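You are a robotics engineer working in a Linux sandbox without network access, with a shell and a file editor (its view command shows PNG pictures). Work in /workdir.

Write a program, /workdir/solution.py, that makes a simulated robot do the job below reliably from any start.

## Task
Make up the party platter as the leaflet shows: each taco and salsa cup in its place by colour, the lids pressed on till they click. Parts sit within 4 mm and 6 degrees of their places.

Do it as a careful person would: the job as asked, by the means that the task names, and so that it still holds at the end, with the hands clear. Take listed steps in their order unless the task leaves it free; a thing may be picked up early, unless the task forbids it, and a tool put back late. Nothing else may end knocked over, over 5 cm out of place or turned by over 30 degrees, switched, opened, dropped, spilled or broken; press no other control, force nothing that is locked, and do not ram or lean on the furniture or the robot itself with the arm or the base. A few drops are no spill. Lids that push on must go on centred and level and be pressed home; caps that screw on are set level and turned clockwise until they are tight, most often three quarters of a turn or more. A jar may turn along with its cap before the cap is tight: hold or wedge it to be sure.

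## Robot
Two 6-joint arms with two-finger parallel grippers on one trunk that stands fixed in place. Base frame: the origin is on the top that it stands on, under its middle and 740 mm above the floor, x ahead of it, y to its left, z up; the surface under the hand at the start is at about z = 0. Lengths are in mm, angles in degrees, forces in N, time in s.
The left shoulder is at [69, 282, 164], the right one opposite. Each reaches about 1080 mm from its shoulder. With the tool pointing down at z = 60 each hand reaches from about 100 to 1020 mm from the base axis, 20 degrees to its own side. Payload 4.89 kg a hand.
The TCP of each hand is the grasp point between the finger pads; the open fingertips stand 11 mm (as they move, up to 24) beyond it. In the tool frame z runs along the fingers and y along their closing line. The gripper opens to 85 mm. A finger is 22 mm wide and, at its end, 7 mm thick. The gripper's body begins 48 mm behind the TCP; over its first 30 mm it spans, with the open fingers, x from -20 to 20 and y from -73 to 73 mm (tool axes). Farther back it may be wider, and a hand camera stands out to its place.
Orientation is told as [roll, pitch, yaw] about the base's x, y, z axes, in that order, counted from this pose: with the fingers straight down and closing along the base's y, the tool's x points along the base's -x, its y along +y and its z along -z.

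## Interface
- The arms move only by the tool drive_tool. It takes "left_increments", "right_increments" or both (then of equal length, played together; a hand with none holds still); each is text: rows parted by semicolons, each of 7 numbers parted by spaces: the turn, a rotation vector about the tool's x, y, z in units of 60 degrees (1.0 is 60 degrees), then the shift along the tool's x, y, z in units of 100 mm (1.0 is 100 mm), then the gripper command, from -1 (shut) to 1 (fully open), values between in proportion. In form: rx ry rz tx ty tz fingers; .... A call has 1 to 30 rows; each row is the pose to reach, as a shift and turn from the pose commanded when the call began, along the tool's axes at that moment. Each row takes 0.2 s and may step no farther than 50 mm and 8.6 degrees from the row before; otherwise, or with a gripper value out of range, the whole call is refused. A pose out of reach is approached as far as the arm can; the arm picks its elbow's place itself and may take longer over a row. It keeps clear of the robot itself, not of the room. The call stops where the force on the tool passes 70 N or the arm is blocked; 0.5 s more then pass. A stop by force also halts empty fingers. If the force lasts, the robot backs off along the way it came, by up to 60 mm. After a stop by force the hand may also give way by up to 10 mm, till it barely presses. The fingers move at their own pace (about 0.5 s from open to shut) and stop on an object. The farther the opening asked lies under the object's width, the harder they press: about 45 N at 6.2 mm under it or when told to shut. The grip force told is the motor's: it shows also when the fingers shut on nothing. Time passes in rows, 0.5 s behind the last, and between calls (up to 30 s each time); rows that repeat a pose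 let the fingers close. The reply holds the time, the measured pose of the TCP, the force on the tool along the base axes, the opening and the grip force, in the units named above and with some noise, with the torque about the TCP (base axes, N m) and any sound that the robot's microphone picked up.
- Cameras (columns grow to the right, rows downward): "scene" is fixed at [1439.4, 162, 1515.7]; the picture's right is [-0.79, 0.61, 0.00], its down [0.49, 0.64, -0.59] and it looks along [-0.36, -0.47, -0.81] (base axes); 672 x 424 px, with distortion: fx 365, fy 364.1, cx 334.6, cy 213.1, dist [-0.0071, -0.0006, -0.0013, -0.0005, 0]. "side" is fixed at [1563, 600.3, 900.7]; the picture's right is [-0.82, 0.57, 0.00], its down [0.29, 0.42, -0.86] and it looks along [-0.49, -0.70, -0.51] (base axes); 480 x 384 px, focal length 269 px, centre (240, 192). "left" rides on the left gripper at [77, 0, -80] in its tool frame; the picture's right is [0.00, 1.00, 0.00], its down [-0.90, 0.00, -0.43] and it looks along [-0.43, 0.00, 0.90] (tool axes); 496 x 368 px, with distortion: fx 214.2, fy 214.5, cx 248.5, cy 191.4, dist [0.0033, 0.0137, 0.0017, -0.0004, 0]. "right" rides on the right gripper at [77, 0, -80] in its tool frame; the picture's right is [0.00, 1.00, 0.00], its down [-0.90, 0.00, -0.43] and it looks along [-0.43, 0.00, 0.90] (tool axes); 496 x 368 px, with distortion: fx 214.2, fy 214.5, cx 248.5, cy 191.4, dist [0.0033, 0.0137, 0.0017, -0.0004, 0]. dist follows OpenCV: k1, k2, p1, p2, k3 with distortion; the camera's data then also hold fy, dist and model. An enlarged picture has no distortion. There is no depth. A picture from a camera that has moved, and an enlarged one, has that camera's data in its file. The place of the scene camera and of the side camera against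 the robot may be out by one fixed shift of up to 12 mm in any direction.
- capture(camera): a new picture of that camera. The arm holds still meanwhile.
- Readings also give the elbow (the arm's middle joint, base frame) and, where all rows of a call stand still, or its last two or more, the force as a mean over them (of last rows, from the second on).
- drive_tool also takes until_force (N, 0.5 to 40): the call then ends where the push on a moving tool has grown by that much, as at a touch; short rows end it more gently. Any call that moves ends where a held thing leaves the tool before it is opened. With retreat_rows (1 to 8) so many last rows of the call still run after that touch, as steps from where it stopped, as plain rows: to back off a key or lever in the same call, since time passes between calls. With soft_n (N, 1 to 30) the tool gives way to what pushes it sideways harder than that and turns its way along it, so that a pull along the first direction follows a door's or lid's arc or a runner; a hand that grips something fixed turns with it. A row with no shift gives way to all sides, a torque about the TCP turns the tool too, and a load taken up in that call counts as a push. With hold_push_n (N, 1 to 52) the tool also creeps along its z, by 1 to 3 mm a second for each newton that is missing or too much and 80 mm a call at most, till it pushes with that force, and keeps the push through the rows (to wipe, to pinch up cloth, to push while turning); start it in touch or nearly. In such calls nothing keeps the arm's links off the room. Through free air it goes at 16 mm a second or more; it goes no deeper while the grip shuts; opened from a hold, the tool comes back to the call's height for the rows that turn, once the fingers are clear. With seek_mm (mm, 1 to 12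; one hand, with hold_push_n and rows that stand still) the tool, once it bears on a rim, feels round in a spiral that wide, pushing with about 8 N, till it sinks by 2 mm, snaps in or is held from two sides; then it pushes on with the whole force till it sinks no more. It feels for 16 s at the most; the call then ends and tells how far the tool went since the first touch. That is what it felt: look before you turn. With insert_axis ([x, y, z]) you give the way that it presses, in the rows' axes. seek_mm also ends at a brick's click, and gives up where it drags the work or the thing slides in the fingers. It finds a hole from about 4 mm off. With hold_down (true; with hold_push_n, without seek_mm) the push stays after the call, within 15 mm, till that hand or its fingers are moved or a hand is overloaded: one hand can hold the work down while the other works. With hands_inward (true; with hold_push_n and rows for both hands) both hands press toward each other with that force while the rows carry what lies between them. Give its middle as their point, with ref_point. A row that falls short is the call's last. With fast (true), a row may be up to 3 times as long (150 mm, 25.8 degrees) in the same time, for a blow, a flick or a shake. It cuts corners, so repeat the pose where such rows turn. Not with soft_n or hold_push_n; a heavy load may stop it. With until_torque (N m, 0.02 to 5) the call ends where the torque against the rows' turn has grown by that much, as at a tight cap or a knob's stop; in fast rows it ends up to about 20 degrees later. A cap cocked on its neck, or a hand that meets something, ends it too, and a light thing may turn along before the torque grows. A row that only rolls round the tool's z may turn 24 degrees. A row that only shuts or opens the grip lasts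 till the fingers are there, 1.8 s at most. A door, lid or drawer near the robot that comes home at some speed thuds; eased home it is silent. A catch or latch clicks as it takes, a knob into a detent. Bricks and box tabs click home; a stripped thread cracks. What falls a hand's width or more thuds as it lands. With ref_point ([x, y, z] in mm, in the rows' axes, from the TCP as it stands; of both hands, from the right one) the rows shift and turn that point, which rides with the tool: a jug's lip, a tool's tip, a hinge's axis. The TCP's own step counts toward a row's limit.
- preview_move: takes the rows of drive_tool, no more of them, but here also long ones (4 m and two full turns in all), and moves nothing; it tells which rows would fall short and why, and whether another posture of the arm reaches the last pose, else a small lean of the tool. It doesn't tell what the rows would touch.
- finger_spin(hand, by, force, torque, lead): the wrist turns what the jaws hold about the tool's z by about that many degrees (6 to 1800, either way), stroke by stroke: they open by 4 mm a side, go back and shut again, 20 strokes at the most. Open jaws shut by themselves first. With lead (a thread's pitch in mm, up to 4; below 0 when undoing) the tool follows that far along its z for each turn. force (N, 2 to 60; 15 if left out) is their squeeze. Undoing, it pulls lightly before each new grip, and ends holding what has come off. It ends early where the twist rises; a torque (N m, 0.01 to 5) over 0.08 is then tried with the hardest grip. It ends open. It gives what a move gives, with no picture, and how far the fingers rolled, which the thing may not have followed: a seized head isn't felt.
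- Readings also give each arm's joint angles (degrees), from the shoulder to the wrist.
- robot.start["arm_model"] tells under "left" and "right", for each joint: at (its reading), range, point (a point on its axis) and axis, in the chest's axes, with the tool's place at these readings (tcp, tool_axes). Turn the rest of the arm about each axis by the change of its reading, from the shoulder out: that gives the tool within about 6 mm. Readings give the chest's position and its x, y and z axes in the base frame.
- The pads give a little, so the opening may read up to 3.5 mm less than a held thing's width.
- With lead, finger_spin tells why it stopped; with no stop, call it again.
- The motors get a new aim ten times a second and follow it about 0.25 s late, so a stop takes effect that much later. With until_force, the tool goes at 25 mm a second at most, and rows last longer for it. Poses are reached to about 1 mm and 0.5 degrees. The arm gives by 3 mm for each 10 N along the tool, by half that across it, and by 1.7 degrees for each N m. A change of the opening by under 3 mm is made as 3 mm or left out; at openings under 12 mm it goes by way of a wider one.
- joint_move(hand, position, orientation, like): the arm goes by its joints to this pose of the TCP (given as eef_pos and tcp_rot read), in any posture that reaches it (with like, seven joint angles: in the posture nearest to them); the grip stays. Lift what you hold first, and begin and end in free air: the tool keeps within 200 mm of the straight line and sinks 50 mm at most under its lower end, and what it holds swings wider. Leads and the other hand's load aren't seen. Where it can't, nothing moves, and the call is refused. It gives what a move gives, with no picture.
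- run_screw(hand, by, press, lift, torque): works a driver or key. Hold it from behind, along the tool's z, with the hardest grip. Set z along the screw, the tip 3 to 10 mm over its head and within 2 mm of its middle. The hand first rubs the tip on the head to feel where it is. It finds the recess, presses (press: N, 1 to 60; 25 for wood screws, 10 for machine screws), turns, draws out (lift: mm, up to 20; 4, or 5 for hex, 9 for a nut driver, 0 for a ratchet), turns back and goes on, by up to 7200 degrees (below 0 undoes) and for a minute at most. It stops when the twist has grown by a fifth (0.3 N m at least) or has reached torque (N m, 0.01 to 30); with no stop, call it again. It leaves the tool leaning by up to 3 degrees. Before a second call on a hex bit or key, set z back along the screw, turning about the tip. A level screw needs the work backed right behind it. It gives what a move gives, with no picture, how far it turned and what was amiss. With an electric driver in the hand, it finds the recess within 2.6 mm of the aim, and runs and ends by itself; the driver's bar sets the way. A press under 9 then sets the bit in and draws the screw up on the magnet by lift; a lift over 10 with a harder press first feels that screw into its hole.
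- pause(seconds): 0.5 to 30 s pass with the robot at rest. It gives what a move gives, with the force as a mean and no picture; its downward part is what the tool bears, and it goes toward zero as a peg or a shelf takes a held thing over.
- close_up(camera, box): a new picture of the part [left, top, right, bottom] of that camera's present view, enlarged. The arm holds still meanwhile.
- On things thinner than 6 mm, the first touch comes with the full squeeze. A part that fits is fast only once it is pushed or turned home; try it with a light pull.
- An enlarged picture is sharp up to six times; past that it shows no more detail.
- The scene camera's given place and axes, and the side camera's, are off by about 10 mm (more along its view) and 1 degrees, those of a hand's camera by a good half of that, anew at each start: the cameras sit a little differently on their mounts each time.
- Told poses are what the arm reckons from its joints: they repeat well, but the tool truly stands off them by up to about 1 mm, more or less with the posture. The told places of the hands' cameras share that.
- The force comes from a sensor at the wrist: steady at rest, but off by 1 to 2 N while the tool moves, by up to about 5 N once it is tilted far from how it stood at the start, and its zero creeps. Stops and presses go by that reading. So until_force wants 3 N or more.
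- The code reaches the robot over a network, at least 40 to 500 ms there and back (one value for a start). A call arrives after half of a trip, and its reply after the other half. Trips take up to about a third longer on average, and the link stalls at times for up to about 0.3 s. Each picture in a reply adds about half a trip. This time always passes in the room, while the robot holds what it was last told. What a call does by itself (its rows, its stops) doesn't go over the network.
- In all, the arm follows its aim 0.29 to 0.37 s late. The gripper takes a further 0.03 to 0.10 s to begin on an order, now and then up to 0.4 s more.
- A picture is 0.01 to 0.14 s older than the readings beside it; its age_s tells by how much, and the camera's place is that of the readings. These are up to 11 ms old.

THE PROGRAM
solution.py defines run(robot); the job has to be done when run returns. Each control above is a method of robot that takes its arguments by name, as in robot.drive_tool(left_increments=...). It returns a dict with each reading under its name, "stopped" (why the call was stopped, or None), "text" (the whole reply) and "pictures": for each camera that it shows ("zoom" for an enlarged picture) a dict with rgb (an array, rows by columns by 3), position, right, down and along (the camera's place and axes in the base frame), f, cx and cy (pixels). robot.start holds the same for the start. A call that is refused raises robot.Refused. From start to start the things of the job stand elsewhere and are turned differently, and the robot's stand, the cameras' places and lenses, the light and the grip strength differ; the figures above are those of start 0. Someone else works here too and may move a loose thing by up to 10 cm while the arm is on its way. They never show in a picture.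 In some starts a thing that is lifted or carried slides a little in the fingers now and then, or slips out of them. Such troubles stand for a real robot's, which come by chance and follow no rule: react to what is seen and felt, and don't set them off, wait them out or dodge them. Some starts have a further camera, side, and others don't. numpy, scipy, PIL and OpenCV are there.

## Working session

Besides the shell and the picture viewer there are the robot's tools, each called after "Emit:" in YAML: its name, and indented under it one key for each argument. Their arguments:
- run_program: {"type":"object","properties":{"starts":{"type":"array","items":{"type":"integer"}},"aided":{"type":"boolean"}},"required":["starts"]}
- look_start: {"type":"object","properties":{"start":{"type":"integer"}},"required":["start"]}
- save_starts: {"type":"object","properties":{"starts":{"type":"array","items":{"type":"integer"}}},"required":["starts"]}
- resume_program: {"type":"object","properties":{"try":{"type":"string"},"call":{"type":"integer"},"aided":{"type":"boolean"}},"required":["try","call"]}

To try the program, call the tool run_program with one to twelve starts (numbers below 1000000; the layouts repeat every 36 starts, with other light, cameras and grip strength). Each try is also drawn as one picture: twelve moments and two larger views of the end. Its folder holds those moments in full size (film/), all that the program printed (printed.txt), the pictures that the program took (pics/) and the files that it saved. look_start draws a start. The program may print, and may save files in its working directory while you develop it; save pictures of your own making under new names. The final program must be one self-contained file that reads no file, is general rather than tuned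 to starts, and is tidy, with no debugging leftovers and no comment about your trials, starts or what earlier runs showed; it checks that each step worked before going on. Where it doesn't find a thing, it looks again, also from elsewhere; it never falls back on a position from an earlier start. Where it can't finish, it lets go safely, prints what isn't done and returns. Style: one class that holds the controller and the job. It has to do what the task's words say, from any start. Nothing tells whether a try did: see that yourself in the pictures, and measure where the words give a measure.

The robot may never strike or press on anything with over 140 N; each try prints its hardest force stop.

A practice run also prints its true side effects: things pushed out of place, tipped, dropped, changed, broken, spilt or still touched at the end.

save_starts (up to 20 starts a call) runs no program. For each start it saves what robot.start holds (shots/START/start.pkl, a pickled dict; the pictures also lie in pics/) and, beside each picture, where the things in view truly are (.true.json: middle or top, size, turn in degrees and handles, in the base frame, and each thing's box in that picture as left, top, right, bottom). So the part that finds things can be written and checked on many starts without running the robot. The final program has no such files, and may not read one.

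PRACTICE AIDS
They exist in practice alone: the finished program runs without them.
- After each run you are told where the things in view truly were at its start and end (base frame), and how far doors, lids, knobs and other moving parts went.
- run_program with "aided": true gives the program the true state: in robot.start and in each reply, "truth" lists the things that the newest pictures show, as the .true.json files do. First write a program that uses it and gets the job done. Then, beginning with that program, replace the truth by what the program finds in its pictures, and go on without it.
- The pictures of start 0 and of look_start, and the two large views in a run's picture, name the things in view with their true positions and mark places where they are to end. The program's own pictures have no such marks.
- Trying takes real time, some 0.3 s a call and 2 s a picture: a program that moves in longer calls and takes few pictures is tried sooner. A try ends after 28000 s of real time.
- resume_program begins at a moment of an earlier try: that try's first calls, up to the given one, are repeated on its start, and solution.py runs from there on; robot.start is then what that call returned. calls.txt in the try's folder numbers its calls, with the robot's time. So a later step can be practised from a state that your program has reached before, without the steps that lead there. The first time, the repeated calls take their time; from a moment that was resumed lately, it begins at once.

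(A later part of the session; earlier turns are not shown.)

```bash
cd /workdir && cat dev/see.py
```

```text
from types import SimpleNamespace

import cv2
import numpy as np
from scipy.spatial.transform import Rotation

DOWN = np.diag([-1.0, 1.0, -1.0])
UP = np.array([0.0, 0.0, 1.0])
BOARD_Z = 12.0
TRAY_Z, RIM_Z = 18.4, 23.7
SLOT_X, SLOT_YS, SLOT_Z = -43.0, (-150, -90, -30, 30, 90, 150), 21.0
RING_X, RING_YS, RING_Z = 64.0, (-100, 0, 100), 19.0


def turn(yaw=0.0, pitch=0.0, roll=0.0):
    return Rotation.from_euler("xyz", [roll, pitch, yaw], degrees=True).as_matrix()


def spin(vector):
    return cv2.Rodrigues(np.radians(np.asarray(vector, float)))[0]


def heading(rot):
    return np.degrees(np.arctan2(rot[1, 0], rot[0, 0]))


def wrap(angle):
    return (angle + 180) % 360 - 180


def thing(kind, colour, pos, rot=np.eye(3)):
    return SimpleNamespace(kind=kind, colour=colour, pos=pos, rot=rot, support=0)


def moved(part, **changes):
    return SimpleNamespace(**{**vars(part), **changes})


def unit(vectors):
    return vectors / (np.linalg.norm(vectors, axis=-1, keepdims=True) + 1e-9)


def circle(radius, z, count=48):
    angle = np.linspace(0, 2 * np.pi, count, endpoint=False)
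    return np.c_[radius * np.cos(angle), radius * np.sin(angle), np.full(count, z)]


def fingertip(opening):
    return np.sqrt(57.15 ** 2 - (opening / 2 - 5) ** 2) - 32.6


def platter_edges():
    points, normals = [], []

    def rectangle(x, y, z, half_x, half_y, along, across, sign):
        for side in (-1, 1):
            for share in along:
                points.append([x + side * half_x, y + share * half_y, z])
                normals.append([side * sign, 0, 0])
            for share in across:
                points.append([x + share * half_x, y + side * half_y, z])
                normals.append([0, side * sign, 0])

    for y in SLOT_YS:
        rectangle(21, y, TRAY_Z, 9, 26, np.linspace(-0.8, 0.8, 7), (-0.5, 0, 0.5), 1)
    for y in RING_YS:
        rectangle(102, y, TRAY_Z, 6.5, 25, np.linspace(-0.8, 0.8, 7), (-0.5, 0, 0.5), 1)
        for radius, sign in ((27.7, 1), (23.7, -1)):
            points.extend(circle(radius, 32, 24) + [RING_X, y, 0])
            normals.extend(sign * circle(1, 0, 24))
    rectangle(0, 0, RIM_Z, 115, 190, np.linspace(-0.95, 0.95, 28), np.linspace(-0.95, 0.95, 20), -1)
    return np.array(points), np.array(normals, float)


def taco_rim():
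    angle = np.radians(np.linspace(0, 180, 49))
    arc = 65.3 * np.sin(angle)
    bend = np.minimum(arc / 9.5, 1.35)
    half_width = 9.7 * np.sin(bend) + (arc - 9.5 * bend) * 0.218
    z = 9.7 * (1 - np.cos(bend)) + (arc - 9.5 * bend) * 0.95
    return np.concatenate([np.c_[65.8 * np.cos(angle), side * half_width, z] for side in (-1, 1)])


PLATTER_POINTS, PLATTER_NORMALS = platter_edges()
DICE = np.r_[circle(3.25, 0, 12), circle(2.4, 2.2, 8), circle(2.4, -2.2, 8)]
TOMATOES = [[-30, -0.1, 49.8], [-10, -2.5, 52.4], [10, 5.8, 53.6], [30.4, -3.4, 48]]
SHAPES = {"taco": [(taco_rim(), None, 120)] + [(DICE + place, "tomato", 12) for place in TOMATOES],
          "cup": [(circle(23.3, 27.3), None, 64), (circle(26.4, 32.5), "rim", 64)],
          "lid": [(np.r_[circle(27.8, 1.7), circle(28.8, 9.9)], "clear", 64)]}
TONES = {"light": (1, 1, 1), "yellow": (0.5, 0, -0.5), "purple": (0.5, -1, 0.5), "red": (1, -1, 0), "green": (0, 1, -1),
         "tomato": (1, -1.3, 0.3), "white": (0.4, 0.2, 0.4), "rim": (0.3, 0, 0.7), "clear": (0.5, 0, 0.5)}
HUES = {"red": -12, "yellow": -76, "green": -108, "purple": 57}
COLOURS = {"taco": ("yellow", "purple", "red"), "cup": ("red", "green", "white")}
LEAST_POINTS = {"platter": 150, "taco": 130, "cup": 100, "lid": 52}
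LOGS = ("purple", "green")
CONTRAST = {"light": 0.1, "yellow": 0.04, "purple": 0.025, "red": 0.06, "green": 0.06, "white": 0.04, "tomato": 0.06, "rim": 0.04, "clear": 0.015}


class See:
    def make_view(self, hand, picture, tool, opening):
        axes = np.stack([picture["right"], picture["down"], picture["along"]], 1)
        view = SimpleNamespace(
            hand=hand, rgb=picture["rgb"].astype(np.float32), log=np.log(picture["rgb"].astype(np.float32) + 10) - self.casts[hand], tones={},
            position=np.array(picture["position"], float), axes=Rotation.from_matrix(axes).as_matrix(),
            focal=np.array([picture["f"], picture.get("fy", picture["f"])]),
            centre=np.array([picture["cx"], picture["cy"]]),
            dist=np.array(picture.get("dist", np.zeros(5)), float), tool=tool, opening=opening)
        view.clear = np.zeros(view.rgb.shape[:2], np.uint8)
        view.clear[3:-3, 3:-3] = 1
        for side in (-1, 1):
            gap, tip = opening / 2, fingertip(opening)
            corners = [(x * wide, side * y, z) for x in (-1, 1) for wide, y, z in (
                (12, gap - 1.5, tip + 1.5), (12, gap + 9, tip + 1.5), (12, gap - 1.5, tip - 40),
                (20, gap + 34, tip - 45), (20, 75, -50), (20, gap - 1.5, -50))]
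            pixels = self.project(view, tool[0] + np.array(corners) @ tool[1].T)
            cv2.fillConvexPoly(view.clear, cv2.convexHull(np.int32(pixels)), 0)
        return view

    def camera(self, view, nudge=0):
        mount = self.mounts[view.hand] + nudge
        return view.position + view.axes @ mount[:3], view.axes @ spin(mount[3:])

    def project(self, view, points, nudge=0):
        position, axes = self.camera(view, nudge)
        seen = (points - position) @ axes
        flat = seen[..., :2] / np.maximum(seen[..., 2:], 1)
        x, y = flat[..., 0], flat[..., 1]
        k1, k2, p1, p2, k3 = view.dist
        r2 = np.minimum(x * x + y * y, 3)
        scale = 1 + r2 * (k1 + r2 * (k2 + r2 * k3))
        cross = np.clip(2 * x * y, -3, 3)
        bent = np.stack([x * scale + p1 * cross + p2 * (r2 + 2 * np.minimum(x * x, 3)),
                         y * scale + p2 * cross + p1 * (r2 + 2 * np.minimum(y * y, 3))], -1)
        return np.clip(view.centre + view.focal * bent, -5000, 5000)

    @staticmethod
    def sample(image, pixels, how=cv2.INTER_LINEAR):
        grid = np.atleast_2d(pixels[..., 0]).astype(np.float32), np.atleast_2d(pixels[..., 1]).astype(np.float32)
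        return cv2.remap(image, *grid, how).reshape(pixels.shape[:-1] + image.shape[2:])

    def flatten(self, view, image, z, cell, half=330):
        """The image as seen from above on the level plane at height z, and the plane's points."""
        position, axes = self.camera(view)
        middle = position + axes[:, 2] * min((z - position[2]) / min(axes[2, 2], -0.3), 400)
        half = min(half, 1.5 * (position[2] - z))
        steps = np.arange(-half, half, cell)
        grid = np.stack(np.meshgrid(middle[0] + steps, middle[1] + steps, [z], indexing="ij"), -1)[:, :, 0]
        pixels = self.project(view, grid)
        return self.sample(image, pixels), self.sample(view.clear, pixels, cv2.INTER_NEAREST), grid

    def tone(self, view, name):
        """A grey image in which the named kind of surface is bright."""
        if name not in view.tones:
            weights = np.float32(TONES[name])
            image = view.log @ weights if name in LOGS else view.rgb * np.exp(-self.casts[view.hand]) @ weights / 150
            view.tones[name] = cv2.GaussianBlur(view.rgb.max(2) / 150 if name == "light" else image, (0, 0), 0.7)
        return view.tones[name]

    def outlines(self, view, part):
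        """For each contour of a part: its points, where they show, their normals there, and the tone that is bright inside."""
        if part.kind == "platter":
            place, normals = part.pos + PLATTER_POINTS @ part.rot.T, PLATTER_NORMALS @ part.rot.T
            keep = (((self.camera(view)[0] - place) * normals).sum(1) > 0) | (PLATTER_POINTS[:, 2] != RIM_Z)
            pixels = self.project(view, place)
            along = self.project(view, place + np.cross(UP, normals)) - pixels
            across = unit(along[:, ::-1] * [1, -1])
            across *= np.sign(((self.project(view, place + normals) - pixels) * across).sum(1))[:, None]
            yield PLATTER_POINTS[keep], pixels[keep], across[keep], "light"
            return
        for shape, tone, count in SHAPES[part.kind]:
            pixels = self.project(view, part.pos + shape @ part.rot.T)
            hull = cv2.convexHull(np.float32(pixels), returnPoints=False)[:, 0]
            hull = np.r_[hull, hull[0]]
            length = np.r_[0, np.cumsum(np.linalg.norm(np.diff(pixels[hull], axis=0), axis=1))]
            marks = np.linspace(0, length[-1], count, endpoint=False)
            points = np.stack([np.interp(marks, length, shape[hull, axis]) for axis in range(3)], 1)
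            pixels = self.project(view, part.pos + points @ part.rot.T)
            along = np.roll(pixels, -1, 0) - np.roll(pixels, 1, 0)
            yield points, pixels, unit(along[:, ::-1] * [1, -1]), tone or part.colour

    def edges(self, view, part, reach):
        """Model points in view, the edge found beside each one, its normal, its strength and its distance."""
        found = []
        reach = max(1.5, reach * self.scale(view, part))
        for points, pixels, normals, tone in self.outlines(view, part):
            steps = np.arange(-reach - 0.75, reach + 0.76, 0.25)
            line, along = pixels[:, None] + steps[:, None] * normals[:, None], normals[:, None, ::-1] * [1, -1]
            left, centre, right = self.sample(self.tone(view, tone), np.concatenate([line - along, line, line + along]),
                                              cv2.INTER_CUBIC).reshape(3, *line.shape[:2])
            values = (left + centre + right) / 3
            drop, steps = values[:, :-4] - values[:, 4:], steps[3:-3]
            straight = np.exp(-((left - right)[:, 3:-3] / (0.9 * np.abs(drop[:, 1:-1]) + 1e-6)) ** 2)
            if tone == "clear":
                drop = np.maximum(drop, -0.5 * drop)
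            before, middle, after = drop[:, :-2], drop[:, 1:-1], drop[:, 2:]
            peak = (middle > before) & (middle >= after) & (middle > 0)
            strength = peak * straight * np.abs(middle) / (np.abs(middle) + CONTRAST[tone])
            best = (strength * np.exp(-0.5 * (steps / reach) ** 2)).argmax(1)
            pick = np.arange(len(best)), best
            bend = np.minimum(before[pick] + after[pick] - 2 * middle[pick], -1e-6)
            offset = steps[best] + np.clip((before[pick] - after[pick]) / bend, -1, 1) / 8
            keep = self.sample(view.clear, pixels, cv2.INTER_NEAREST) > 0
            found.append([item[keep] for item in (points, pixels + offset[:, None] * normals, normals, strength[pick], offset)])
        return [np.concatenate(items) for items in zip(*found)]

    @staticmethod
    def scale(view, part):
        """Pixels to the millimetre where a part is."""
        return view.focal[0] / max((part.pos + 20 * UP - view.position) @ view.axes[:, 2], 60)

    def support(self, view, part):
        """The share of a part's outline that a view bears out."""
        *_, strength, offset = self.edges(view, part, 2)
        return (np.minimum(1.8 * strength, 1) * np.exp(-(offset / max(1, 0.7 * self.scale(view, part))) ** 2)).sum() / max(len(offset), LEAST_POINTS[part.kind])

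    def fit(self, views, part, give, reaches, mount_give=None, seen=None):
        """Moves a copy of part until its outline lies on the edges in the views."""
        pos, rot = part.pos, part.rot
        give = np.r_[give, np.zeros(6) if mount_give is None else mount_give]
        free = np.flatnonzero(give)
        change = np.zeros(12)

        def misses(change):
            place, lie = pos + rot @ change[:3], rot @ spin(change[3:6])
            return np.concatenate([
                ((self.project(view, place + points @ lie.T, change[6:] - applied) - found) * normals).sum(1)
                for view, (points, found, normals, _, _) in zip(views, edges)])

        applied = np.zeros(6)
        for reach in reaches:
            edges, seen = seen or [self.edges(view, part, reach) for view in views], None
            strength = np.concatenate([edge[3] for edge in edges])
            miss = misses(change)
            slope = np.stack([misses(change + 0.05 * np.eye(12)[i]) - miss for i in free], 1) / 0.05
            for _ in range(4):
                weight = strength ** 2 / (1 + (miss / (0.15 + 0.25 * reach * max(1, self.scale(views[0], part)))) ** 2)
                prior = give[free] ** -2.0
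                step = np.linalg.solve(slope.T @ (weight[:, None] * slope) + np.diag(prior),
                                       slope.T @ (weight * miss) + prior * change[free])
                change[free] -= step
                miss = miss - slope @ step
            part = moved(part, pos=pos + rot @ change[:3], rot=rot @ spin(change[3:6]))
            if mount_give is not None:
                self.mounts[views[0].hand] += change[6:] - applied
                applied = change[6:].copy()
        return moved(part, support=np.mean(sorted(self.support(view, part) for view in views)[-2:]))

    def spot_platter(self, view, near=None):
        """The platter's pose as one view shows it: anywhere, or close to a pose known already."""
        cell, sights = 2.5, []
        yaws = range(-39, 40, 3) if near is None else [heading(near.rot)]
        for lift in (-12, 0, 12):
            light, clear, grid = self.flatten(view, self.tone(view, "light"), 24 + lift, cell, 420)
            slope = np.stack(np.gradient(cv2.GaussianBlur(light, (0, 0), 1.0)), -1)
            slope *= cv2.erode(clear, np.ones((5, 5)))[..., None]
            slope /= np.linalg.norm(slope, axis=-1, keepdims=True) + 0.06
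            slope = cv2.copyMakeBorder(slope, 100, 100, 100, 100, cv2.BORDER_CONSTANT)
            allowed = True if near is None else np.linalg.norm((grid - near.pos)[..., :2], axis=-1) < 28
            matches = []
            for yaw in yaws:
                stencil = np.zeros((201, 201, 2), np.float32)
                cells = np.int32(np.round(PLATTER_POINTS @ turn(yaw).T / cell)) + 100
                np.add.at(stencil, (cells[:, 0], cells[:, 1]), -(PLATTER_NORMALS @ turn(yaw).T)[:, :2])
                match = cv2.matchTemplate(slope, stencil, cv2.TM_CCORR) * allowed
                matches.append((match.max(), yaw, np.unravel_index(match.argmax(), match.shape)))
            _, yaw, cell_at = max(matches)
            guess = SimpleNamespace(kind="platter", pos=grid[cell_at] - 24 * UP, rot=turn(yaw))
            sights.append(self.fit([view], guess, [20, 20, 10, 1, 1, 5], (5, 4, 3, 2, 1.5)))
        return max(sights, key=lambda sight: sight.support)

    def calibrate(self, views, platter=None):
        give = [0.5, 0.5, 0, 0, 0, 0.1]
        if platter is None:
            platter, give = self.spot_platter(views[0]), [20, 20, 0, 0, 0, 5]
            platter.pos, platter.rot = platter.pos * [1, 1, 0], turn(heading(platter.rot))
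        sights = [self.spot_platter(view, platter) for view in views]
        least = 0.8 * max(sight.support for sight in sights)
        seen = [self.edges(view, sight, 1.5) for view, sight in zip(views, sights) if sight.support >= least]
        views = [view for view, sight in zip(views, sights) if sight.support >= least]
        self.sights = sights
        platter = self.fit(views, platter, give, (40, 3, 2, 1.5, 1.5), [8, 8, 12, 1, 1, 1], seen)
        steel = np.array([[x, y, 45] for x in range(-80, 0, 10) for y in range(-160, 161, 7)])
        tints = [self.tint(view, self.project(view, platter.pos + steel @ platter.rot.T)) for view in views]
        red, blue, _ = np.median([tint for tint in tints if tint is not None], 0)
        self.casts[views[0].hand] += np.float32([red, 0, blue])
        return platter

    def tint(self, view, pixels):
        """The middle tint (red and blue against green) and brightness at some pixels; None if they are hidden."""
        values = self.sample(view.log, pixels)[self.sample(view.clear, pixels, cv2.INTER_NEAREST) > 0]
        if len(values) < min(len(pixels) / 2, 40):
            return None
        return np.median(np.c_[values[:, ::2] - values[:, 1:2], values.max(1)], 0)

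    def swatch(self, view, part):
        """The tint of a part just inside its outline."""
        _, pixels, normals, _ = next(self.outlines(view, part))
        depth = (2.5 if part.kind == "taco" else 7) * self.scale(view, part)
        return self.tint(view, pixels - depth * normals)

    @staticmethod
    def colour_of(tint, names):
        strength, hue = np.hypot(*tint[:2]), np.degrees(np.arctan2(tint[1], tint[0]))
        if "white" in names and strength < 0.25:
            return "white"
        gaps = {name: abs(wrap(hue - HUES[name])) for name in names if name in HUES}
        name = min(gaps, key=gaps.get)
        return name if gaps[name] < 33 and strength > (0.1 if name == "purple" else 0.25) else None

    def slide(self, views, part, radius):
        """The part shifted sideways to where its outline meets the most edges."""
        steps = np.linspace(-radius, radius, 17)
        shifts = np.array([[x, y, 0] for x in steps for y in steps])
        score = -0.1 * np.linalg.norm(shifts, axis=1) / radius
        for view in views:
            moves = self.project(view, part.pos + shifts) - self.project(view, part.pos)
            width = max(1.0, 0.7 * np.linalg.norm(moves[1] - moves[0]))
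            for _, pixels, normals, tone in self.outlines(view, part):
                at, image = pixels + moves[:, None], self.tone(view, tone)
                drop = self.sample(image, at - width * normals) - self.sample(image, at + width * normals)
                drop = np.maximum(drop, -0.5 * drop if tone == "clear" else 0)
                score += (drop / (drop + 3 * CONTRAST[tone]) * self.sample(view.clear, at, cv2.INTER_NEAREST)).mean(1)
        return moved(part, pos=part.pos + shifts[score.argmax()])

    def guesses(self, view):
        """Rough poses of what may be parts in a view."""
        if view.position[2] < 60:
            return
        cell = 1.5
        log, clear, grid = self.flatten(view, view.log, BOARD_Z + 48, cell)
        red, blue = log[..., 0] - log[..., 1], log[..., 2] - log[..., 1]
        lettuce = np.uint8((red < -0.08) & (blue < -0.42) & (blue < 1.6 * red) & (clear > 0))
        lettuce = cv2.morphologyEx(lettuce, cv2.MORPH_CLOSE, cv2.getStructuringElement(cv2.MORPH_ELLIPSE, (9, 9)))
        count, labels = cv2.connectedComponents(lettuce)
        for label in range(1, count):
            blob = grid[labels == label]
            if len(blob) * cell ** 2 > 300:
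                axis = np.linalg.eigh(np.cov(blob[:, :2].T))[1][:, 1]
                along = (blob - blob.mean(0))[:, :2] @ axis
                if 55 < np.ptp(along) < 150:
                    pos = blob.mean(0) + np.r_[axis, 0] * (along.min() + along.max()) / 2 - 47 * UP
                    for colour in COLOURS["taco"]:
                        yield thing("taco", colour, pos, turn(np.degrees(np.arctan2(axis[1], axis[0]))))
        for kind, colour, radius, height in [("lid", None, 29, 6)] + [("cup", name, 24, 28) for name in COLOURS["cup"]]:
            tone = colour or "clear"
            image, clear, grid = self.flatten(view, self.tone(view, tone), BOARD_Z + height, cell)
            slope = np.stack(np.gradient(cv2.GaussianBlur(image, (0, 0), 0.7)), -1)
            size = np.linalg.norm(slope, axis=-1, keepdims=True) + 1e-9
            weight = size / (size + CONTRAST[tone]) * cv2.erode(clear, np.ones((5, 5)))[..., None]
            offsets = np.stack(np.mgrid[-24:25, -24:25], -1) * cell
            band = np.exp(-0.5 * ((np.linalg.norm(offsets, axis=-1, keepdims=True) - radius) / 2) ** 2)
            field, stencil = slope / size, -unit(offsets)
            if kind == "lid":
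                field, stencil = (np.stack([v[..., 0] ** 2 - v[..., 1] ** 2, 2 * v[..., 0] * v[..., 1]], -1) for v in (field, stencil))
            match = cv2.matchTemplate(np.float32(field * weight), np.float32(stencil * band / band.sum()), cv2.TM_CCORR)
            for _ in range(6):
                row, column = np.unravel_index(match.argmax(), match.shape)
                if match[row, column] < 0.22:
                    break
                part = thing(kind, colour, grid[row + 24, column + 24] - height * UP); part.match = match[row, column]
                yield part
                cv2.circle(match, (int(column), int(row)), 20, 0, -1)

    def showing(self, views, part):
        """The views in which most of a part is in the clear."""
        points = part.pos + SHAPES[part.kind][0][0] @ part.rot.T
        return [view for view in views if self.sample(view.clear, self.project(view, points), cv2.INTER_NEAREST).mean() > 0.6]

    def detect(self, views):
        parts = []
        for view in views:
            for guess in self.guesses(view):
                give = [10, 10, 3, 1, 1, 10] if guess.kind == "taco" else [10, 10, 5, 4, 4, 0]
                part = self.fit([view], self.slide([view], guess, 16 if guess.kind == "taco" else 5), give, (4, 3, 2, 1.5))
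                tint = self.swatch(view, part)
                if part.support < 0.3 or tint is None or self.colour_of(tint, COLOURS.get(part.kind, COLOURS["cup"])) != (part.colour or "white"):
                    continue
                shown = self.showing(views, part)
                single = part.support
                if len(shown) > 1:
                    part = self.fit(shown, part, give, (4, 3, 2, 1.5))
                part.tint, part.single, part.n = tint, single, len(shown)
                parts.append(part)
        return parts
```

```bash
cd /workdir && cat xlib.py e2.py kin.py
```

```text
import numpy as np, json, pickle
from scipy.spatial.transform import Rotation as Rot
R0=np.diag([-1.,1.,-1.])
def rpy(r=0,p=0,y=0): return Rot.from_euler('xyz',[r,p,y],degrees=True).as_matrix()@R0
class X:
    def __init__(s,robot):
        s.r=robot; s.last=robot.start; s.g={'left':1.,'right':1.}; s.truth=robot.start.get('truth'); s.shots=[]
        s.cmd={h:s.pose(h) for h in s.g}
        for h in s.g: s.g[h]=min(1,s.last[h+'_grip_width']/42.5-1)
    def pose(s,h): return np.array(s.last[h+'_eef_pos'],float),rpy(*s.last[h+'_tcp_rot'])
    def rows(s,h,ways,step=40,astep=8):
        p0,R0_=s.cmd[h]; p,R=p0,R0_; out=[]
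        for w in ways:
            q=np.array(w[0],float) if w[0] is not None else p; Q=w[1] if w[1] is not None else R
            if len(w)>2 and w[2] is not None: s.g[h]=w[2]/42.5-1
            st=w[3] if len(w)>3 else step
            rv=Rot.from_matrix(R.T@Q).as_rotvec()
            n=max(1,int(np.ceil(max(np.linalg.norm(q-p)/st,np.degrees(np.linalg.norm(rv))/astep))))
            for i in range(1,n+1):
                out.append((p+(q-p)*i/n,R@Rot.from_rotvec(rv*i/n).as_matrix(),s.g[h]))
            p,R=q,Q
        return out
    def go(s,h,ways,step=40,**kw):
        tgt=s.cmd[h]; ways=[(w[0] if w[0] is not None or i else tgt[0], w[1] if w[1] is not None or i else tgt[1],*w[2:]) for i,w in enumerate(ways)]
        if np.linalg.norm(s.last[h+'_ft_force'])<3.5: s.cmd[h]=s.pose(h)
        rows=s.rows(h,ways,step)
        while rows:
            part,rows=rows[:30],rows[30:]
            p0,Q0=s.cmd[h]
            t=';'.join(' '.join('%.5f'%v for v in [*(Rot.from_matrix(Q0.T@R).as_rotvec(degrees=True)/60),*(Q0.T@(p-p0)/100),np.clip(g,-1,1)]) for p,R,g in part)
            r=s.r.drive_tool(**{h+'_increments':t},**kw); s.last=r
            if r.get('truth'): s.truth=r['truth']
            s.cmd[h]=part[-1][:2]
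            ex={k:v for k,v in r.items() if 'leant' in k}
            if ex: print('!!!',ex,r[h+'_eef_pos'],r[h+'_tcp_rot'])
            if r['stopped'] and 'as much as' not in r['stopped'] and 'left the tool' not in r['stopped']: print('!!! STOP',r['t'],r['stopped'][:90],r[h+'_eef_pos'])
            if r.get('heard') and r['heard']!='snap': print('!!! heard',r['t'],r['heard'])
            if np.linalg.norm(s.pose(h)[0]-s.cmd[h][0])>3 and not r['stopped'] and not kw: print('SHORT',s.cmd[h][0],s.pose(h)[0]); s.cmd[h]=s.pose(h)
            if r['stopped'] or 'hold_push_n' in kw:
                s.cmd[h]=s.pose(h); break
        return r
    def say(s,h,tag=''):
        r=s.last
        std=('stopped','text','t','truth','pictures','chest position','chest axes')
        ex={k:v for k,v in r.items() if k not in std and not k.startswith(('left','right','stopped'))}
        print(tag,'t',r['t'],'p',r[h+'_eef_pos'],'err',np.round(np.array(r[h+'_eef_pos'])-s.cmd[h][0],1),'F',r[h+'_ft_force'],'w',r[h+'_grip_width'],'gf',r[h+'_gripper_force'],'STOP '+r['stopped'][15:70] if r['stopped'] else '',ex or '')
    def shot(s,cam,tag='',box=None):
        r=s.r.capture(camera=cam) if box is None else s.r.close_up(camera=cam,box=[int(v) for v in box])
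        pic=list(r['pictures'].values())[0]
        if r.get('truth'): s.truth=r['truth']
        s.shots.append(dict(tag=tag,cam=cam,pic=pic,pose={h:s.pose(h) for h in s.g},t=s.last['t'],truth=r.get('truth'),w={h:s.last[h+'_grip_width'] for h in s.g}))
        return pic
    def zoom_at(s,cam,P,half,tag='',pic=None):
        c=pic or s.r.start['pictures'][cam]
        d=np.array(P)-c['position']; z=d@c['along']; u=c['cx']+c['f']*(d@c['right'])/z; v=c['cy']+c['f']*(d@c['down'])/z
        H,W=c['rgb'].shape[:2]; hw=max(half*c['f']/z,W/12); hh=hw*H/W
        u=np.clip(u,hw,W-hw); v=np.clip(v,hh,H-hh)
        return s.shot(cam,tag,[u-hw,v-hh,u+hw,v+hh])
    def save(s): pickle.dump(s.shots,open('shots.pkl','wb'))
    def find(s,name): return [t for t in s.truth if name in t['name']]
def tip(w): return 10.5+np.sqrt(57.15**2-(w/2-5)**2)-43.1
def upper(side,p,R):
    base=np.array([60,420*side,164.]); w=np.array(p)-242*R[:,2]-base
    j1=np.arctan2(w[1],w[0])+side*np.arcsin(133.7/np.hypot(w[0],w[1]))
    f=np.array([np.cos(j1),np.sin(j1),0]); n=np.array([-np.sin(j1),np.cos(j1),0])
    a=np.cross(R[:,2],n); a/=np.linalg.norm(a)
    w1=w-100*a; r,h=w1@f,w1[2]; d=np.hypot(r,h)
    el=np.arctan2(h,r)+np.arccos(np.clip((425**2+d*d-392**2)/(2*425*d),-1,1))
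    return base-side*138*n,f*np.cos(el)+np.array([0,0,np.sin(el)]),np.degrees(j1),d
def run(robot):
    x=X(robot)
    try: job(x)
    finally: x.save()
def job(x):
    x.shot('scene','scene')
    pl=x.find('party platter')[0]; P=np.array(pl['centre']); P[2]=0; A=pl['yaw']-90
    Rz=Rot.from_euler('z',A,degrees=True).as_matrix(); W=lambda *d:P+Rz@np.array(d,float)
    Z=lambda z:np.array([0,0,z])
    def clear(p):
        sh,u,j1,d=upper(-1,p,rpy()); E=np.array([W(-283.5,y,277) for y in range(-210,211,10)])-sh
        return np.linalg.norm(E-np.outer(E@u,u),axis=1).min() if d<800 else 0
    known={}
    def shot(h,tag):
        x.shot(h,tag)
        for t in x.truth:
            if not any(k in t['name'] for k in('taco','cup','party')) or 'rail' in t['name']: continue
            L=known.setdefault(t['name'],[]); n={'cup lid':3}.get(t['name'],2 if 'taco' in t['name'] else 1)
            d=[np.linalg.norm(np.subtract(o['centre'],t['centre'])) for o in L]
            if d and min(d)<4: L[int(np.argmin(d))].update(t)
            elif len(L)<n: L.append(dict(t))
            else:
                seen=[q['centre'] for q in x.truth if q['name']==t['name']]
                c=[(dd,i) for i,dd in enumerate(d) if not any(np.linalg.norm(np.subtract(L[i]['centre'],q))<4 for q in seen)]
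                if held and held[0]['name']==t['name']: held[0].update(t)
                elif c: i=min(c)[1]; print('MOVED',x.last['t'],tag,t['name'],L[i]['centre'],t['centre'],t['yaw'],t.get('tilt')); L[i].update(t)
    held=[]
    def travel(h,p,R,w=None,z=160):
        q=x.cmd[h][0]; z=max(z,p[2]); x.go(h,[(np.r_[q[:2],max(q[2],z)],None,w),(np.r_[p[:2],z],R),(p,None,None,25)])
    x.go('left',[(np.r_[x.cmd['left'][0][:2],300],None),([560,480,260],rpy())])
    h='right'
    for d,R in [([0,0,210],rpy(0,0,A)),([60,-60,150],rpy(0,0,-90)),([60,0,170],rpy(0,25,0)),([60,40,150],rpy(0,0,90)),([40,0,170],rpy(0,0,170))]:
        x.go(h,[(W(*d),R)]); shot(h,'cal')
    for d,R in [([20,-150,240],rpy(0,0,90)),([-60,-320,240],rpy()),([120,-260,240],rpy(0,15,0)),([90,40,240],rpy(0,10,0)),([0,250,240],rpy())]:
        x.go(h,[(W(*d),R)]); shot(h,'survey')
    park=lambda: travel('right',W(40,-200,220),rpy())
    park(); h='left'
    for p,R in [([600,130,170],rpy(0,0,-90)),([600,110,200],rpy(0,10,0)),([620,130,170],rpy(0,0,-150))]:
        x.go(h,[(p,R)]); shot(h,'cal')
    for p,R in [([620,250,240],rpy(0,10,0)),([560,420,240],rpy(0,10,0))]:
        x.go(h,[(p,R)]); shot(h,'survey')
    x.go(h,[([560,480,260],rpy())])
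    def carry(h,t,D,dyaw):
        kind='taco' if 'taco' in t['name'] else 'lid' if 'lid' in t['name'] else 'cup'
        op,sq,wid,up={'taco':(52,35,40,44),'cup':(66,47,52,22),'lid':(70,54,58,1.5)}[kind]; half={'taco':28.5,'cup':16.5,'lid':6}[kind]
        for k in range(3):
            S=np.array(t['centre'],float); yaw=0
            if kind=='taco':
                yaw=(t['yaw']-90+180)%360-180
                if yaw<-140: yaw+=360
                if yaw>140: yaw-=180; dyaw=0
            if kind=='lid' and t.get('tilt',0)>5: yaw=A-90
            tz=S[2]-half+up
            if kind=='taco': tz=max(tz,57) if S[2]>39 else tz
            if kind=='lid' and t.get('tilt',0)>5: tz=13.2
            z=tz+tip(wid); G=np.r_[S[:2],z]
            travel(h,G+Z(85),rpy(0,0,yaw),op); shot(h,'hover_'+kind)
            if np.linalg.norm(np.subtract(t['centre'],S))>2: continue
            if kind!='taco' or t.get('tilt',0)>3:
                x.go(h,[(G+Z(85),rpy(0,0,yaw+(70 if yaw<40 else -70)))]); shot(h,'hover2_'+kind); x.go(h,[(G+Z(85),rpy(0,0,yaw))])
            x.go(h,[(G+Z(30),None,None,25)]); x.go(h,[(G,None,None,5),(None,None)],until_force=4)
            if x.last['stopped']: x.say(h,'blocked '+t['name'])
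            shot(h,'pre_'+kind)
            if np.linalg.norm(np.subtract(t['centre'],S))>2: continue
            break
        x.go(h,[(None,None,sq),(None,None),(None,None)])
        if x.last[h+'_gripper_force']<3: x.go(h,[(None,None),(None,None)])
        w0=x.last[h+'_grip_width']; f0=x.last[h+'_gripper_force']
        held.append(t); off=z-(S[2]-half)
        top=(80 if kind=='taco' else 62)+off
        def gone(tag):
            if x.last['stopped'] and 'left the tool' in x.last['stopped'] or x.last[h+'_gripper_force']<1.5:
                q=x.cmd[h][0]; x.go(h,[(q+Z(40),None,op)]); shot(h,'lost'); print('LOST',tag,x.last['t'],np.round(q),'from',S,'to',t['name'],t['centre'],t['yaw'],t['tilt']); held.clear()
                for yy in (-70,0,70): travel(h,np.r_[t['centre'][:2],170],rpy(0,0,yy)); shot(h,'lost')
                return True
        x.go(h,[(np.r_[G[:2],top+8],None,None,20)])
        if gone('lift'): return False
        x.go(h,[(np.r_[D[:2],top+8],rpy(0,0,dyaw))])
        if gone('carry'): return False
        x.go(h,[(np.r_[D[:2],top if kind=='taco' else D[2]+off+(20 if kind=='cup' else 16)],None,None,15)]); shot(h,'held_'+kind)
        if gone('low'): return False
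        rel=np.array(t['centre'])-x.pose(h)[0]+Z(off-half)
        if np.linalg.norm(rel)>2.2 or t.get('tilt',0)>3: print('SLID',x.last['t'],t['name'],np.round(rel,1),t.get('tilt'),'w',w0,x.last[h+'_grip_width'],'f',f0,x.last[h+'_gripper_force'])
        T=D+Z(off)-rel
        x.go(h,[(T+Z(14),None,None,15)]); x.go(h,[(T-Z(3),None,None,2.5)],until_force=3)
        e=x.pose(h)[0][2]-T[2]
        x.go(h,[(None,None,op-2),(None,None),(x.cmd[h][0]+Z(75),None,None,20)]); shot(h,'after_'+kind); held.clear()
        err=np.array(t['centre'])-D-Z(half)
        if np.linalg.norm(err)>2.5: print('placed',x.last['t'],t['name'],np.round(err,1),t['yaw'],t.get('tilt'),'dz %.1f'%e,'w',w0,'f',f0)
        return True
    def bring(t,D,spot):
        if t.get('tilt',0)>40: print('FALLEN',t['name']); return False
        if clear(np.array(t['centre'])+Z(15))<62 and t['centre'][1]>0:
            park(); ok=carry('left',t,spot(),A if 'lid' in t['name'] else A-90); travel('left',np.array([560,480,260]),rpy())
            if not ok: return False
        return carry('right',t,D,A)
    def spot():
        O=[o['centre'][:2] for L in known.values() for o in L]
        return max((W(176,y,12) for y in range(40,240,10) if clear(W(176,y,33))>66 and W(176,y,0)[1]>10),key=lambda p:min(100,min(np.linalg.norm(p[:2]-o) for o in O)))
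    done=[]
    for i,c in enumerate(['yellow','purple','red']*2):
        t=[o for o in known[c+' taco'] if not any(o is d for d in done)][0]; done.append(t)
        any(bring(t,W(-43,(i-2.5)*60,20.5),lambda:W(35,305,14)) for _ in range(3))
    okc=[]
    for i,c in enumerate(['red','green','white']):
        t=known[c+' salsa cup'][0]; okc.append(bring(t,W(64,(i-1)*100,19),spot) or bring(t,W(64,(i-1)*100,19),spot))
        if t.get('tilt',0)>40:
            for yaw in (0,-70,70): travel('right',np.array(t['centre'])*[1,1,0]+[-30,0,150],rpy(0,0,yaw),85); shot('right','fallen')
    h='right'
    for i,t in enumerate(sorted(known['cup lid'],key=lambda t:t['centre'][1])):
        if not okc[i]: continue
        D=W(64,(i-1)*100,48)
        if not any(bring(t,D,spot) for _ in range(4)): continue
        x.go(h,[(None,None,20),(None,None),(None,None),(D+Z(18+tip(20)),None,None,20)])
        x.go(h,[(x.cmd[h][0]-Z(15),None,None,1.5)],until_force=4); z0=x.pose(h)[0][2]
        for k in range(7):
            x.go(h,[(x.cmd[h][0]-Z(3),None,None,1.5),(None,None),(None,None)],until_force=40)
            if x.last.get('heard') or x.last[h+'_ft_force'][2]>48: break
        print('press',x.last.get('heard'),x.last[h+'_ft_force'][2],z0,x.pose(h)[0][2])
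        x.go(h,[(D+Z(110),None,None,20),(None,None,70)]); shot(h,'pressed')
    for d,R in [([20,-90,160],rpy(0,10,A)),([20,90,160],rpy(0,10,A)),([-20,0,200],rpy(0,10,A))]:
        x.go(h,[(W(*d),R,85)]); shot(h,'final')
import numpy as np
from scipy.spatial.transform import Rotation as Rot
R0=np.diag([-1.,1.,-1.])
def rpy(r=0,p=0,y=0): return Rot.from_euler('xyz',[r,p,y],degrees=True).as_matrix()@R0
def upper(side,p,R):
    """side=-1 right, +1 left"""
    base=np.array([60,420*side,164.]); w=np.array(p)-242*R[:,2]-base
    j1=np.arctan2(w[1],w[0])+side*np.arcsin(133.7/np.hypot(w[0],w[1]))
    f=np.array([np.cos(j1),np.sin(j1),0]); n=np.array([-np.sin(j1),np.cos(j1),0])
    a=np.cross(R[:,2],n); a/=np.linalg.norm(a)
    w1=w-100*a; r,h=w1@f,w1[2]; d=np.hypot(r,h)
    el=np.arctan2(h,r)+np.arccos(np.clip((425**2+d*d-392**2)/(2*425*d),-1,1))
    sh=base-side*138*n
    return sh,f*np.cos(el)+np.array([0,0,np.sin(el)]),np.degrees(j1),90-np.degrees(el),d
def clear(side,p,R,P=(500,-70),yaw=0,xt=-323.5):
    sh,u,j1,tilt,d=upper(side,p,R); a=np.radians(yaw)
    y=np.linspace(-210,210,85); E=np.stack([P[0]+xt*np.cos(a)-y*np.sin(a),P[1]+xt*np.sin(a)+y*np.cos(a),277+0*y],1)-sh
    return np.linalg.norm(E-np.outer(E@u,u),axis=1).min(),j1,tilt
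if __name__=='__main__':
    print(upper(-1,[542.5,-143.4,319.6],rpy())[2:],upper(1,[597,321.4,303.7],rpy())[2:])
    P=np.array([500,-70,0])
    for d,R in [([200,-305,150],rpy(0,-20,140)),([160,-305,100],rpy(0,-40,140)),([35,-405,110],rpy(0,-30,90)),([35,-305,130],rpy(0,25,0)),([130,88,70],rpy(0,-25,0)),([207,88,90],rpy(0,15,0)),([130,0,90],rpy(0,-35,140))]:
        print(d,np.round(clear(-1,P+d,R),1))
    print()
    for p in [(709,-400,45),(706,-191,45),(700,-300,45),(660,-300,45),(600,-400,45),(566,-170,45),(566,30,45),(535,-375,70),(744,-323,30)]:
        print(p,np.round(clear(-1,p,rpy()),1),[round(clear(-1,p,rpy(0,-t,0))[0]) for t in (10,20,30)])
    for p in [(668,-327,45),(635,-407,45),(596,-517,45),(690,-400,45),(500,-460,70)]:
        print(18,p,np.round(clear(-1,p,rpy(),(485,-152),-4),1),[round(clear(-1,p,rpy(0,-t,0),(485,-152),-4)[0]) for t in (10,20,30)])
    for p in [(566,-170,60),(560,-255,60),(707,0,30),(700,280,30),(640,400,30),(455,-100,70)]:
        print('L',p,np.round(clear(1,p,rpy()),1))
```

```bash
cd /workdir/dev && cat data.py t_cal.py t4.py t5.py t6.py; cat ../sh.py; cat ../dump2.py
```

```text
import pickle,glob,numpy as np,os
from see import *
RUNS=sorted(os.path.dirname(f) for f in glob.glob('/workdir/runs/01[234]*/shots.pkl'))
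def load(r,cls=See,mounts=True):
    S=pickle.load(open(r+'/shots.pkl','rb')); j=cls.__new__(cls); j.mounts={'left':np.zeros(6),'right':np.zeros(6)}; j.casts={h:np.zeros(3,np.float32) for h in j.mounts}
    if mounts:
        j.mounts,j.casts,j.platter=pickle.load(open(r+'/cal.pkl','rb'))
    return j,S
def view(j,s): return j.make_view(s['cam'],s['pic'],s['pose'][s['cam']],s['w'][s['cam']])
def yaw(R): return np.degrees(np.arctan2(R[1,0],R[0,0]))
def taco_shape():
    a=np.radians(np.linspace(8,172,42)); s=65*np.cos(a); z=(65*np.sin(a)-9)*.98+2
    t=9.5+10.5*np.clip((z-9)/48,0,1)
    return np.r_[np.c_[s,t,z],np.c_[s,-t,z]]
def truth_parts(s):
    out=[]
    for t in s['truth'] or []:
        n=t['name']
        k='taco' if n.endswith('taco') else 'lid' if 'lid' in n else 'cup' if 'cup' in n else None
        if not k: continue
        h={'taco':28.5,'cup':16.5,'lid':6}[k]
        out.append(SimpleNamespace(kind=k,colour=n.split()[0] if k!='lid' else None,pos=np.array(t['centre'])-[0,0,h+.5],rot=turn(t['yaw']-90) if k=='taco' else np.eye(3),tilt=t.get('tilt',0),centre=np.array(t['centre'])))
    return out
def target(j,s,kind):
    P=[p for p in truth_parts(s) if p.kind==kind]; q=s['pose'][s['cam']][0]
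    return min(P,key=lambda p:np.linalg.norm((p.pos-q)[:2])) if P else None
def crop(j,v,centre,half,pts=(),scale=4,size=None):
    u=j.project(v,np.array(centre,float)); 
    size=size or (2*half*scale,2*half*scale)
    M=np.array([[scale,0,size[0]/2-scale*u[0]],[0,scale,size[1]/2-scale*u[1]]])
    im=cv2.warpAffine(np.uint8(v.rgb[...,::-1]),M,size,flags=cv2.INTER_CUBIC)
    for P,c in pts:
        for p in P: cv2.circle(im,tuple(np.int32((M@np.r_[p,1])*16)),14,c,-1,cv2.LINE_AA,4)
    return im
import sys; sys.path.append('/workdir')
from mont import mont
from data import *
import time
np.set_printoptions(precision=2,suppress=True,linewidth=200)
for r in RUNS:
    j,S=load(r,mounts=False); t=time.time()
    p=j.calibrate([view(j,s) for s in S if s['tag']=='cal' and s['cam']=='right']); a=[round(s.support,2) for s in j.sights]
    q=j.calibrate([view(j,s) for s in S if s['tag']=='cal' and s['cam']=='left'],p); b=[round(s.support,2) for s in j.sights]
    T=[t for t in S[1]['truth'] if 'party' in t['name']][0]
    print(r[-7:],p.pos[:2]-T['centre'][:2],'%.2f'%(yaw(p.rot)+90-T['yaw']),'%.2f %.2f'%(p.support,q.support),np.array(a),np.array(b),j.mounts['right'],j.mounts['left'],(q.pos-p.pos)[:2],'%.1f'%(time.time()-t))
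    pickle.dump((j.mounts,j.casts,p),open(r+'/cal.pkl','wb'))
from data import *
import time,collections
np.set_printoptions(precision=2,suppress=True,linewidth=200)
R=[]
for r in RUNS:
    j,S=load(r); t=time.time()
    T={}
    sv=[(i,s) for i,s in enumerate(S) if s['tag'] in('cal','survey')]
    for i,s in sv:
        for p in truth_parts(s): T[tuple(np.round(p.centre/8))+(p.kind,)]=p
    for d in j.detect([view(j,s) for i,s in sv if s['tag']=='survey' or i==1]):
            m=[p for p in T.values() if p.kind==d.kind and p.colour==d.colour and np.linalg.norm((p.pos-d.pos)[:2])<20]
            d.run=r[-7:]; d.true=m[0] if m else None; d.local=(d.pos-j.platter.pos)@j.platter.rot
            R.append(d)
    best={k:max([d.support for d in R if d.run==r[-7:] and d.true is not None and np.linalg.norm(d.true.pos-p.pos)<10] or [0]) for k,p in T.items()}
    print(r[-7:],'%.1f'%(time.time()-t),' '.join('%s%.2f'%(T[k].kind[0],b) for k,b in sorted(best.items(),key=lambda kv:(kv[0][-1],kv[1]))))
pickle.dump(R,open('det.pkl','wb'))
from data import *
np.set_printoptions(precision=2,suppress=True,linewidth=200)
R=pickle.load(open('det.pkl','rb'))
for k,c in [('taco',c) for c in COLOURS['taco']]+[('cup',c) for c in COLOURS['cup']]+[('lid',None)]:
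    D=[d for d in R if d.kind==k and d.colour==c]
    TP=[d for d in D if d.true]; FP=[d for d in D if not d.true]
    e=np.array([np.linalg.norm((d.pos-d.true.pos)[:2]) for d in TP]); sp=np.array([d.support for d in TP])
    print(k,c,len(TP),'support',np.percentile(sp,[2,10,50]),'err(s>.5)',np.percentile(e[sp>.5],[50,90,100]),'FP',len(FP),[int(sum(d.support>t for d in FP)) for t in(.3,.4,.5,.6,.7)])
    ring=lambda d:abs(d.local[0]-64)<15 and min(abs(d.local[1]-np.array(RING_YS)))<15
    for d in sorted([d for d in FP if not ring(d)],key=lambda d:-d.support)[:6]: print('    ',d.run,d.n,'%.2f %.2f'%(d.support,d.single),np.round(d.local),d.tint,'%.2f'%getattr(d,'match',0))
from data import *
import see,sys,collections
np.set_printoptions(precision=2,suppress=True,linewidth=200)
rng=np.random.default_rng(0)
for a in sys.argv[2:]: exec(a)
E=collections.defaultdict(list)
for r in RUNS:
    j,S=load(r)
    for i,s in enumerate(S):
        if '_' not in s['tag'] or s['tag'].startswith('hover2'): continue
        when,k=s['tag'].split('_')
        if k not in sys.argv[1]: continue
        p=target(j,s,k); tool=s['pose'][s['cam']]
        if not p or np.linalg.norm((p.pos-tool[0])[:2])>6 or p.tilt>5: continue
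        v=view(j,s)
        if when=='held':
            g=moved(p,pos=p.pos+rng.uniform(-1,1,3)*[2.5,1,2.5]); f=j.fit([v],g,[3,3,3,1,3,2] if k=='taco' else [3,3,3,2,2,0],(4,3,2,1.5,1,1))
        else:
            g=moved(p,pos=p.pos+np.r_[rng.uniform(-6,6,2),0],rot=p.rot@turn(rng.uniform(-5,5)))
            f=j.fit([v],j.slide([v],g,10),[10,10,.5,.5,.5,10] if k=='taco' else [10,10,.5,.5,.5,0],(3,2,1.5,1))
        e=(f.pos-p.pos)@turn(heading(tool[1]@DOWN))
        E[k,when,p.colour if k!='lid' else ('cup' if s['cam']=='right' and when in('held','after') else 'steel' if p.pos[2]<5 else 'board')].append(np.r_[e,wrap(heading(f.rot)-heading(p.rot)) if k=='taco' else 0,f.support,int(r.split('start')[1]),i])
for k in sorted(E):
    A=np.array(E[k]); w=np.abs(A[:,:2]-A[:,:2].mean(0)).max(1).argmax()
    print('%-28s'%str(k),len(A),'mean',A[:,:4].mean(0),'sd',A[:,:4].std(0),'max',abs(A[:,:4]).max(0),'sup',np.percentile(A[:,4],[0,10,50]),A[w,5:])
import sys,pickle,cv2
from mont import mont
# sh.py out cols scale run:idx,idx run:idx
ims=[]
for a in sys.argv[4:]:
    r,ix=a.split(':'); S=pickle.load(open(f'runs/{r}/shots.pkl','rb'))
    for i in ix.split(','):
        for s in ([S[int(i)]] if i.lstrip('-').isdigit() else [s for s in S if s['tag']==i]):
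            im=s['pic']['rgb'][...,::-1].copy(); cv2.putText(im,f"{r[-7:]} {[k for k,q in enumerate(S) if q is s][0]} {s['tag']}",(3,12),0,.4,(0,255,255),1); ims.append(im)
mont(ims,sys.argv[1],int(sys.argv[2]),float(sys.argv[3]))
import json,glob,sys,pickle,numpy as np
for s in map(int,sys.argv[1:]):
    th={}
    for f in glob.glob(f'shots/{s}/pics/*.true.json'):
        for t in json.load(open(f))['things']:
            th[(t['name'],tuple(t['centre']))]=t
    d=pickle.load(open(f'shots/{s}/start.pkl','rb'))
    P=[t for t in th.values() if t['name']=='party platter'][0]
    a=np.radians(P['yaw']-90); R=np.array([[np.cos(a),np.sin(a)],[-np.sin(a),np.cos(a)]])
    print('== ',s,'platter',P['centre'],P['yaw'],d['left_eef_pos'],d['right_eef_pos'],'side' in d['pictures'])
    o=[]
    for k in sorted(th):
        t=th[k]
        if t is P: continue
        q=R@(np.array(t['centre'][:2])-P['centre'][:2])
        n=t['name'].replace('salsa ','').replace('green prep ','').replace('platter ','').replace('cup lid','lid')
        o.append(f"{n}({q[0]:.0f},{q[1]:.0f},{t['centre'][2]:.0f}"+(f" y{(t['yaw']-P['yaw']+90+90)%180-90:.0f}" if 'taco' in n else '')+(f" T{t['tilt']}" if t.get('tilt') else '')+")")
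    print('   ',' '.join(o))
```

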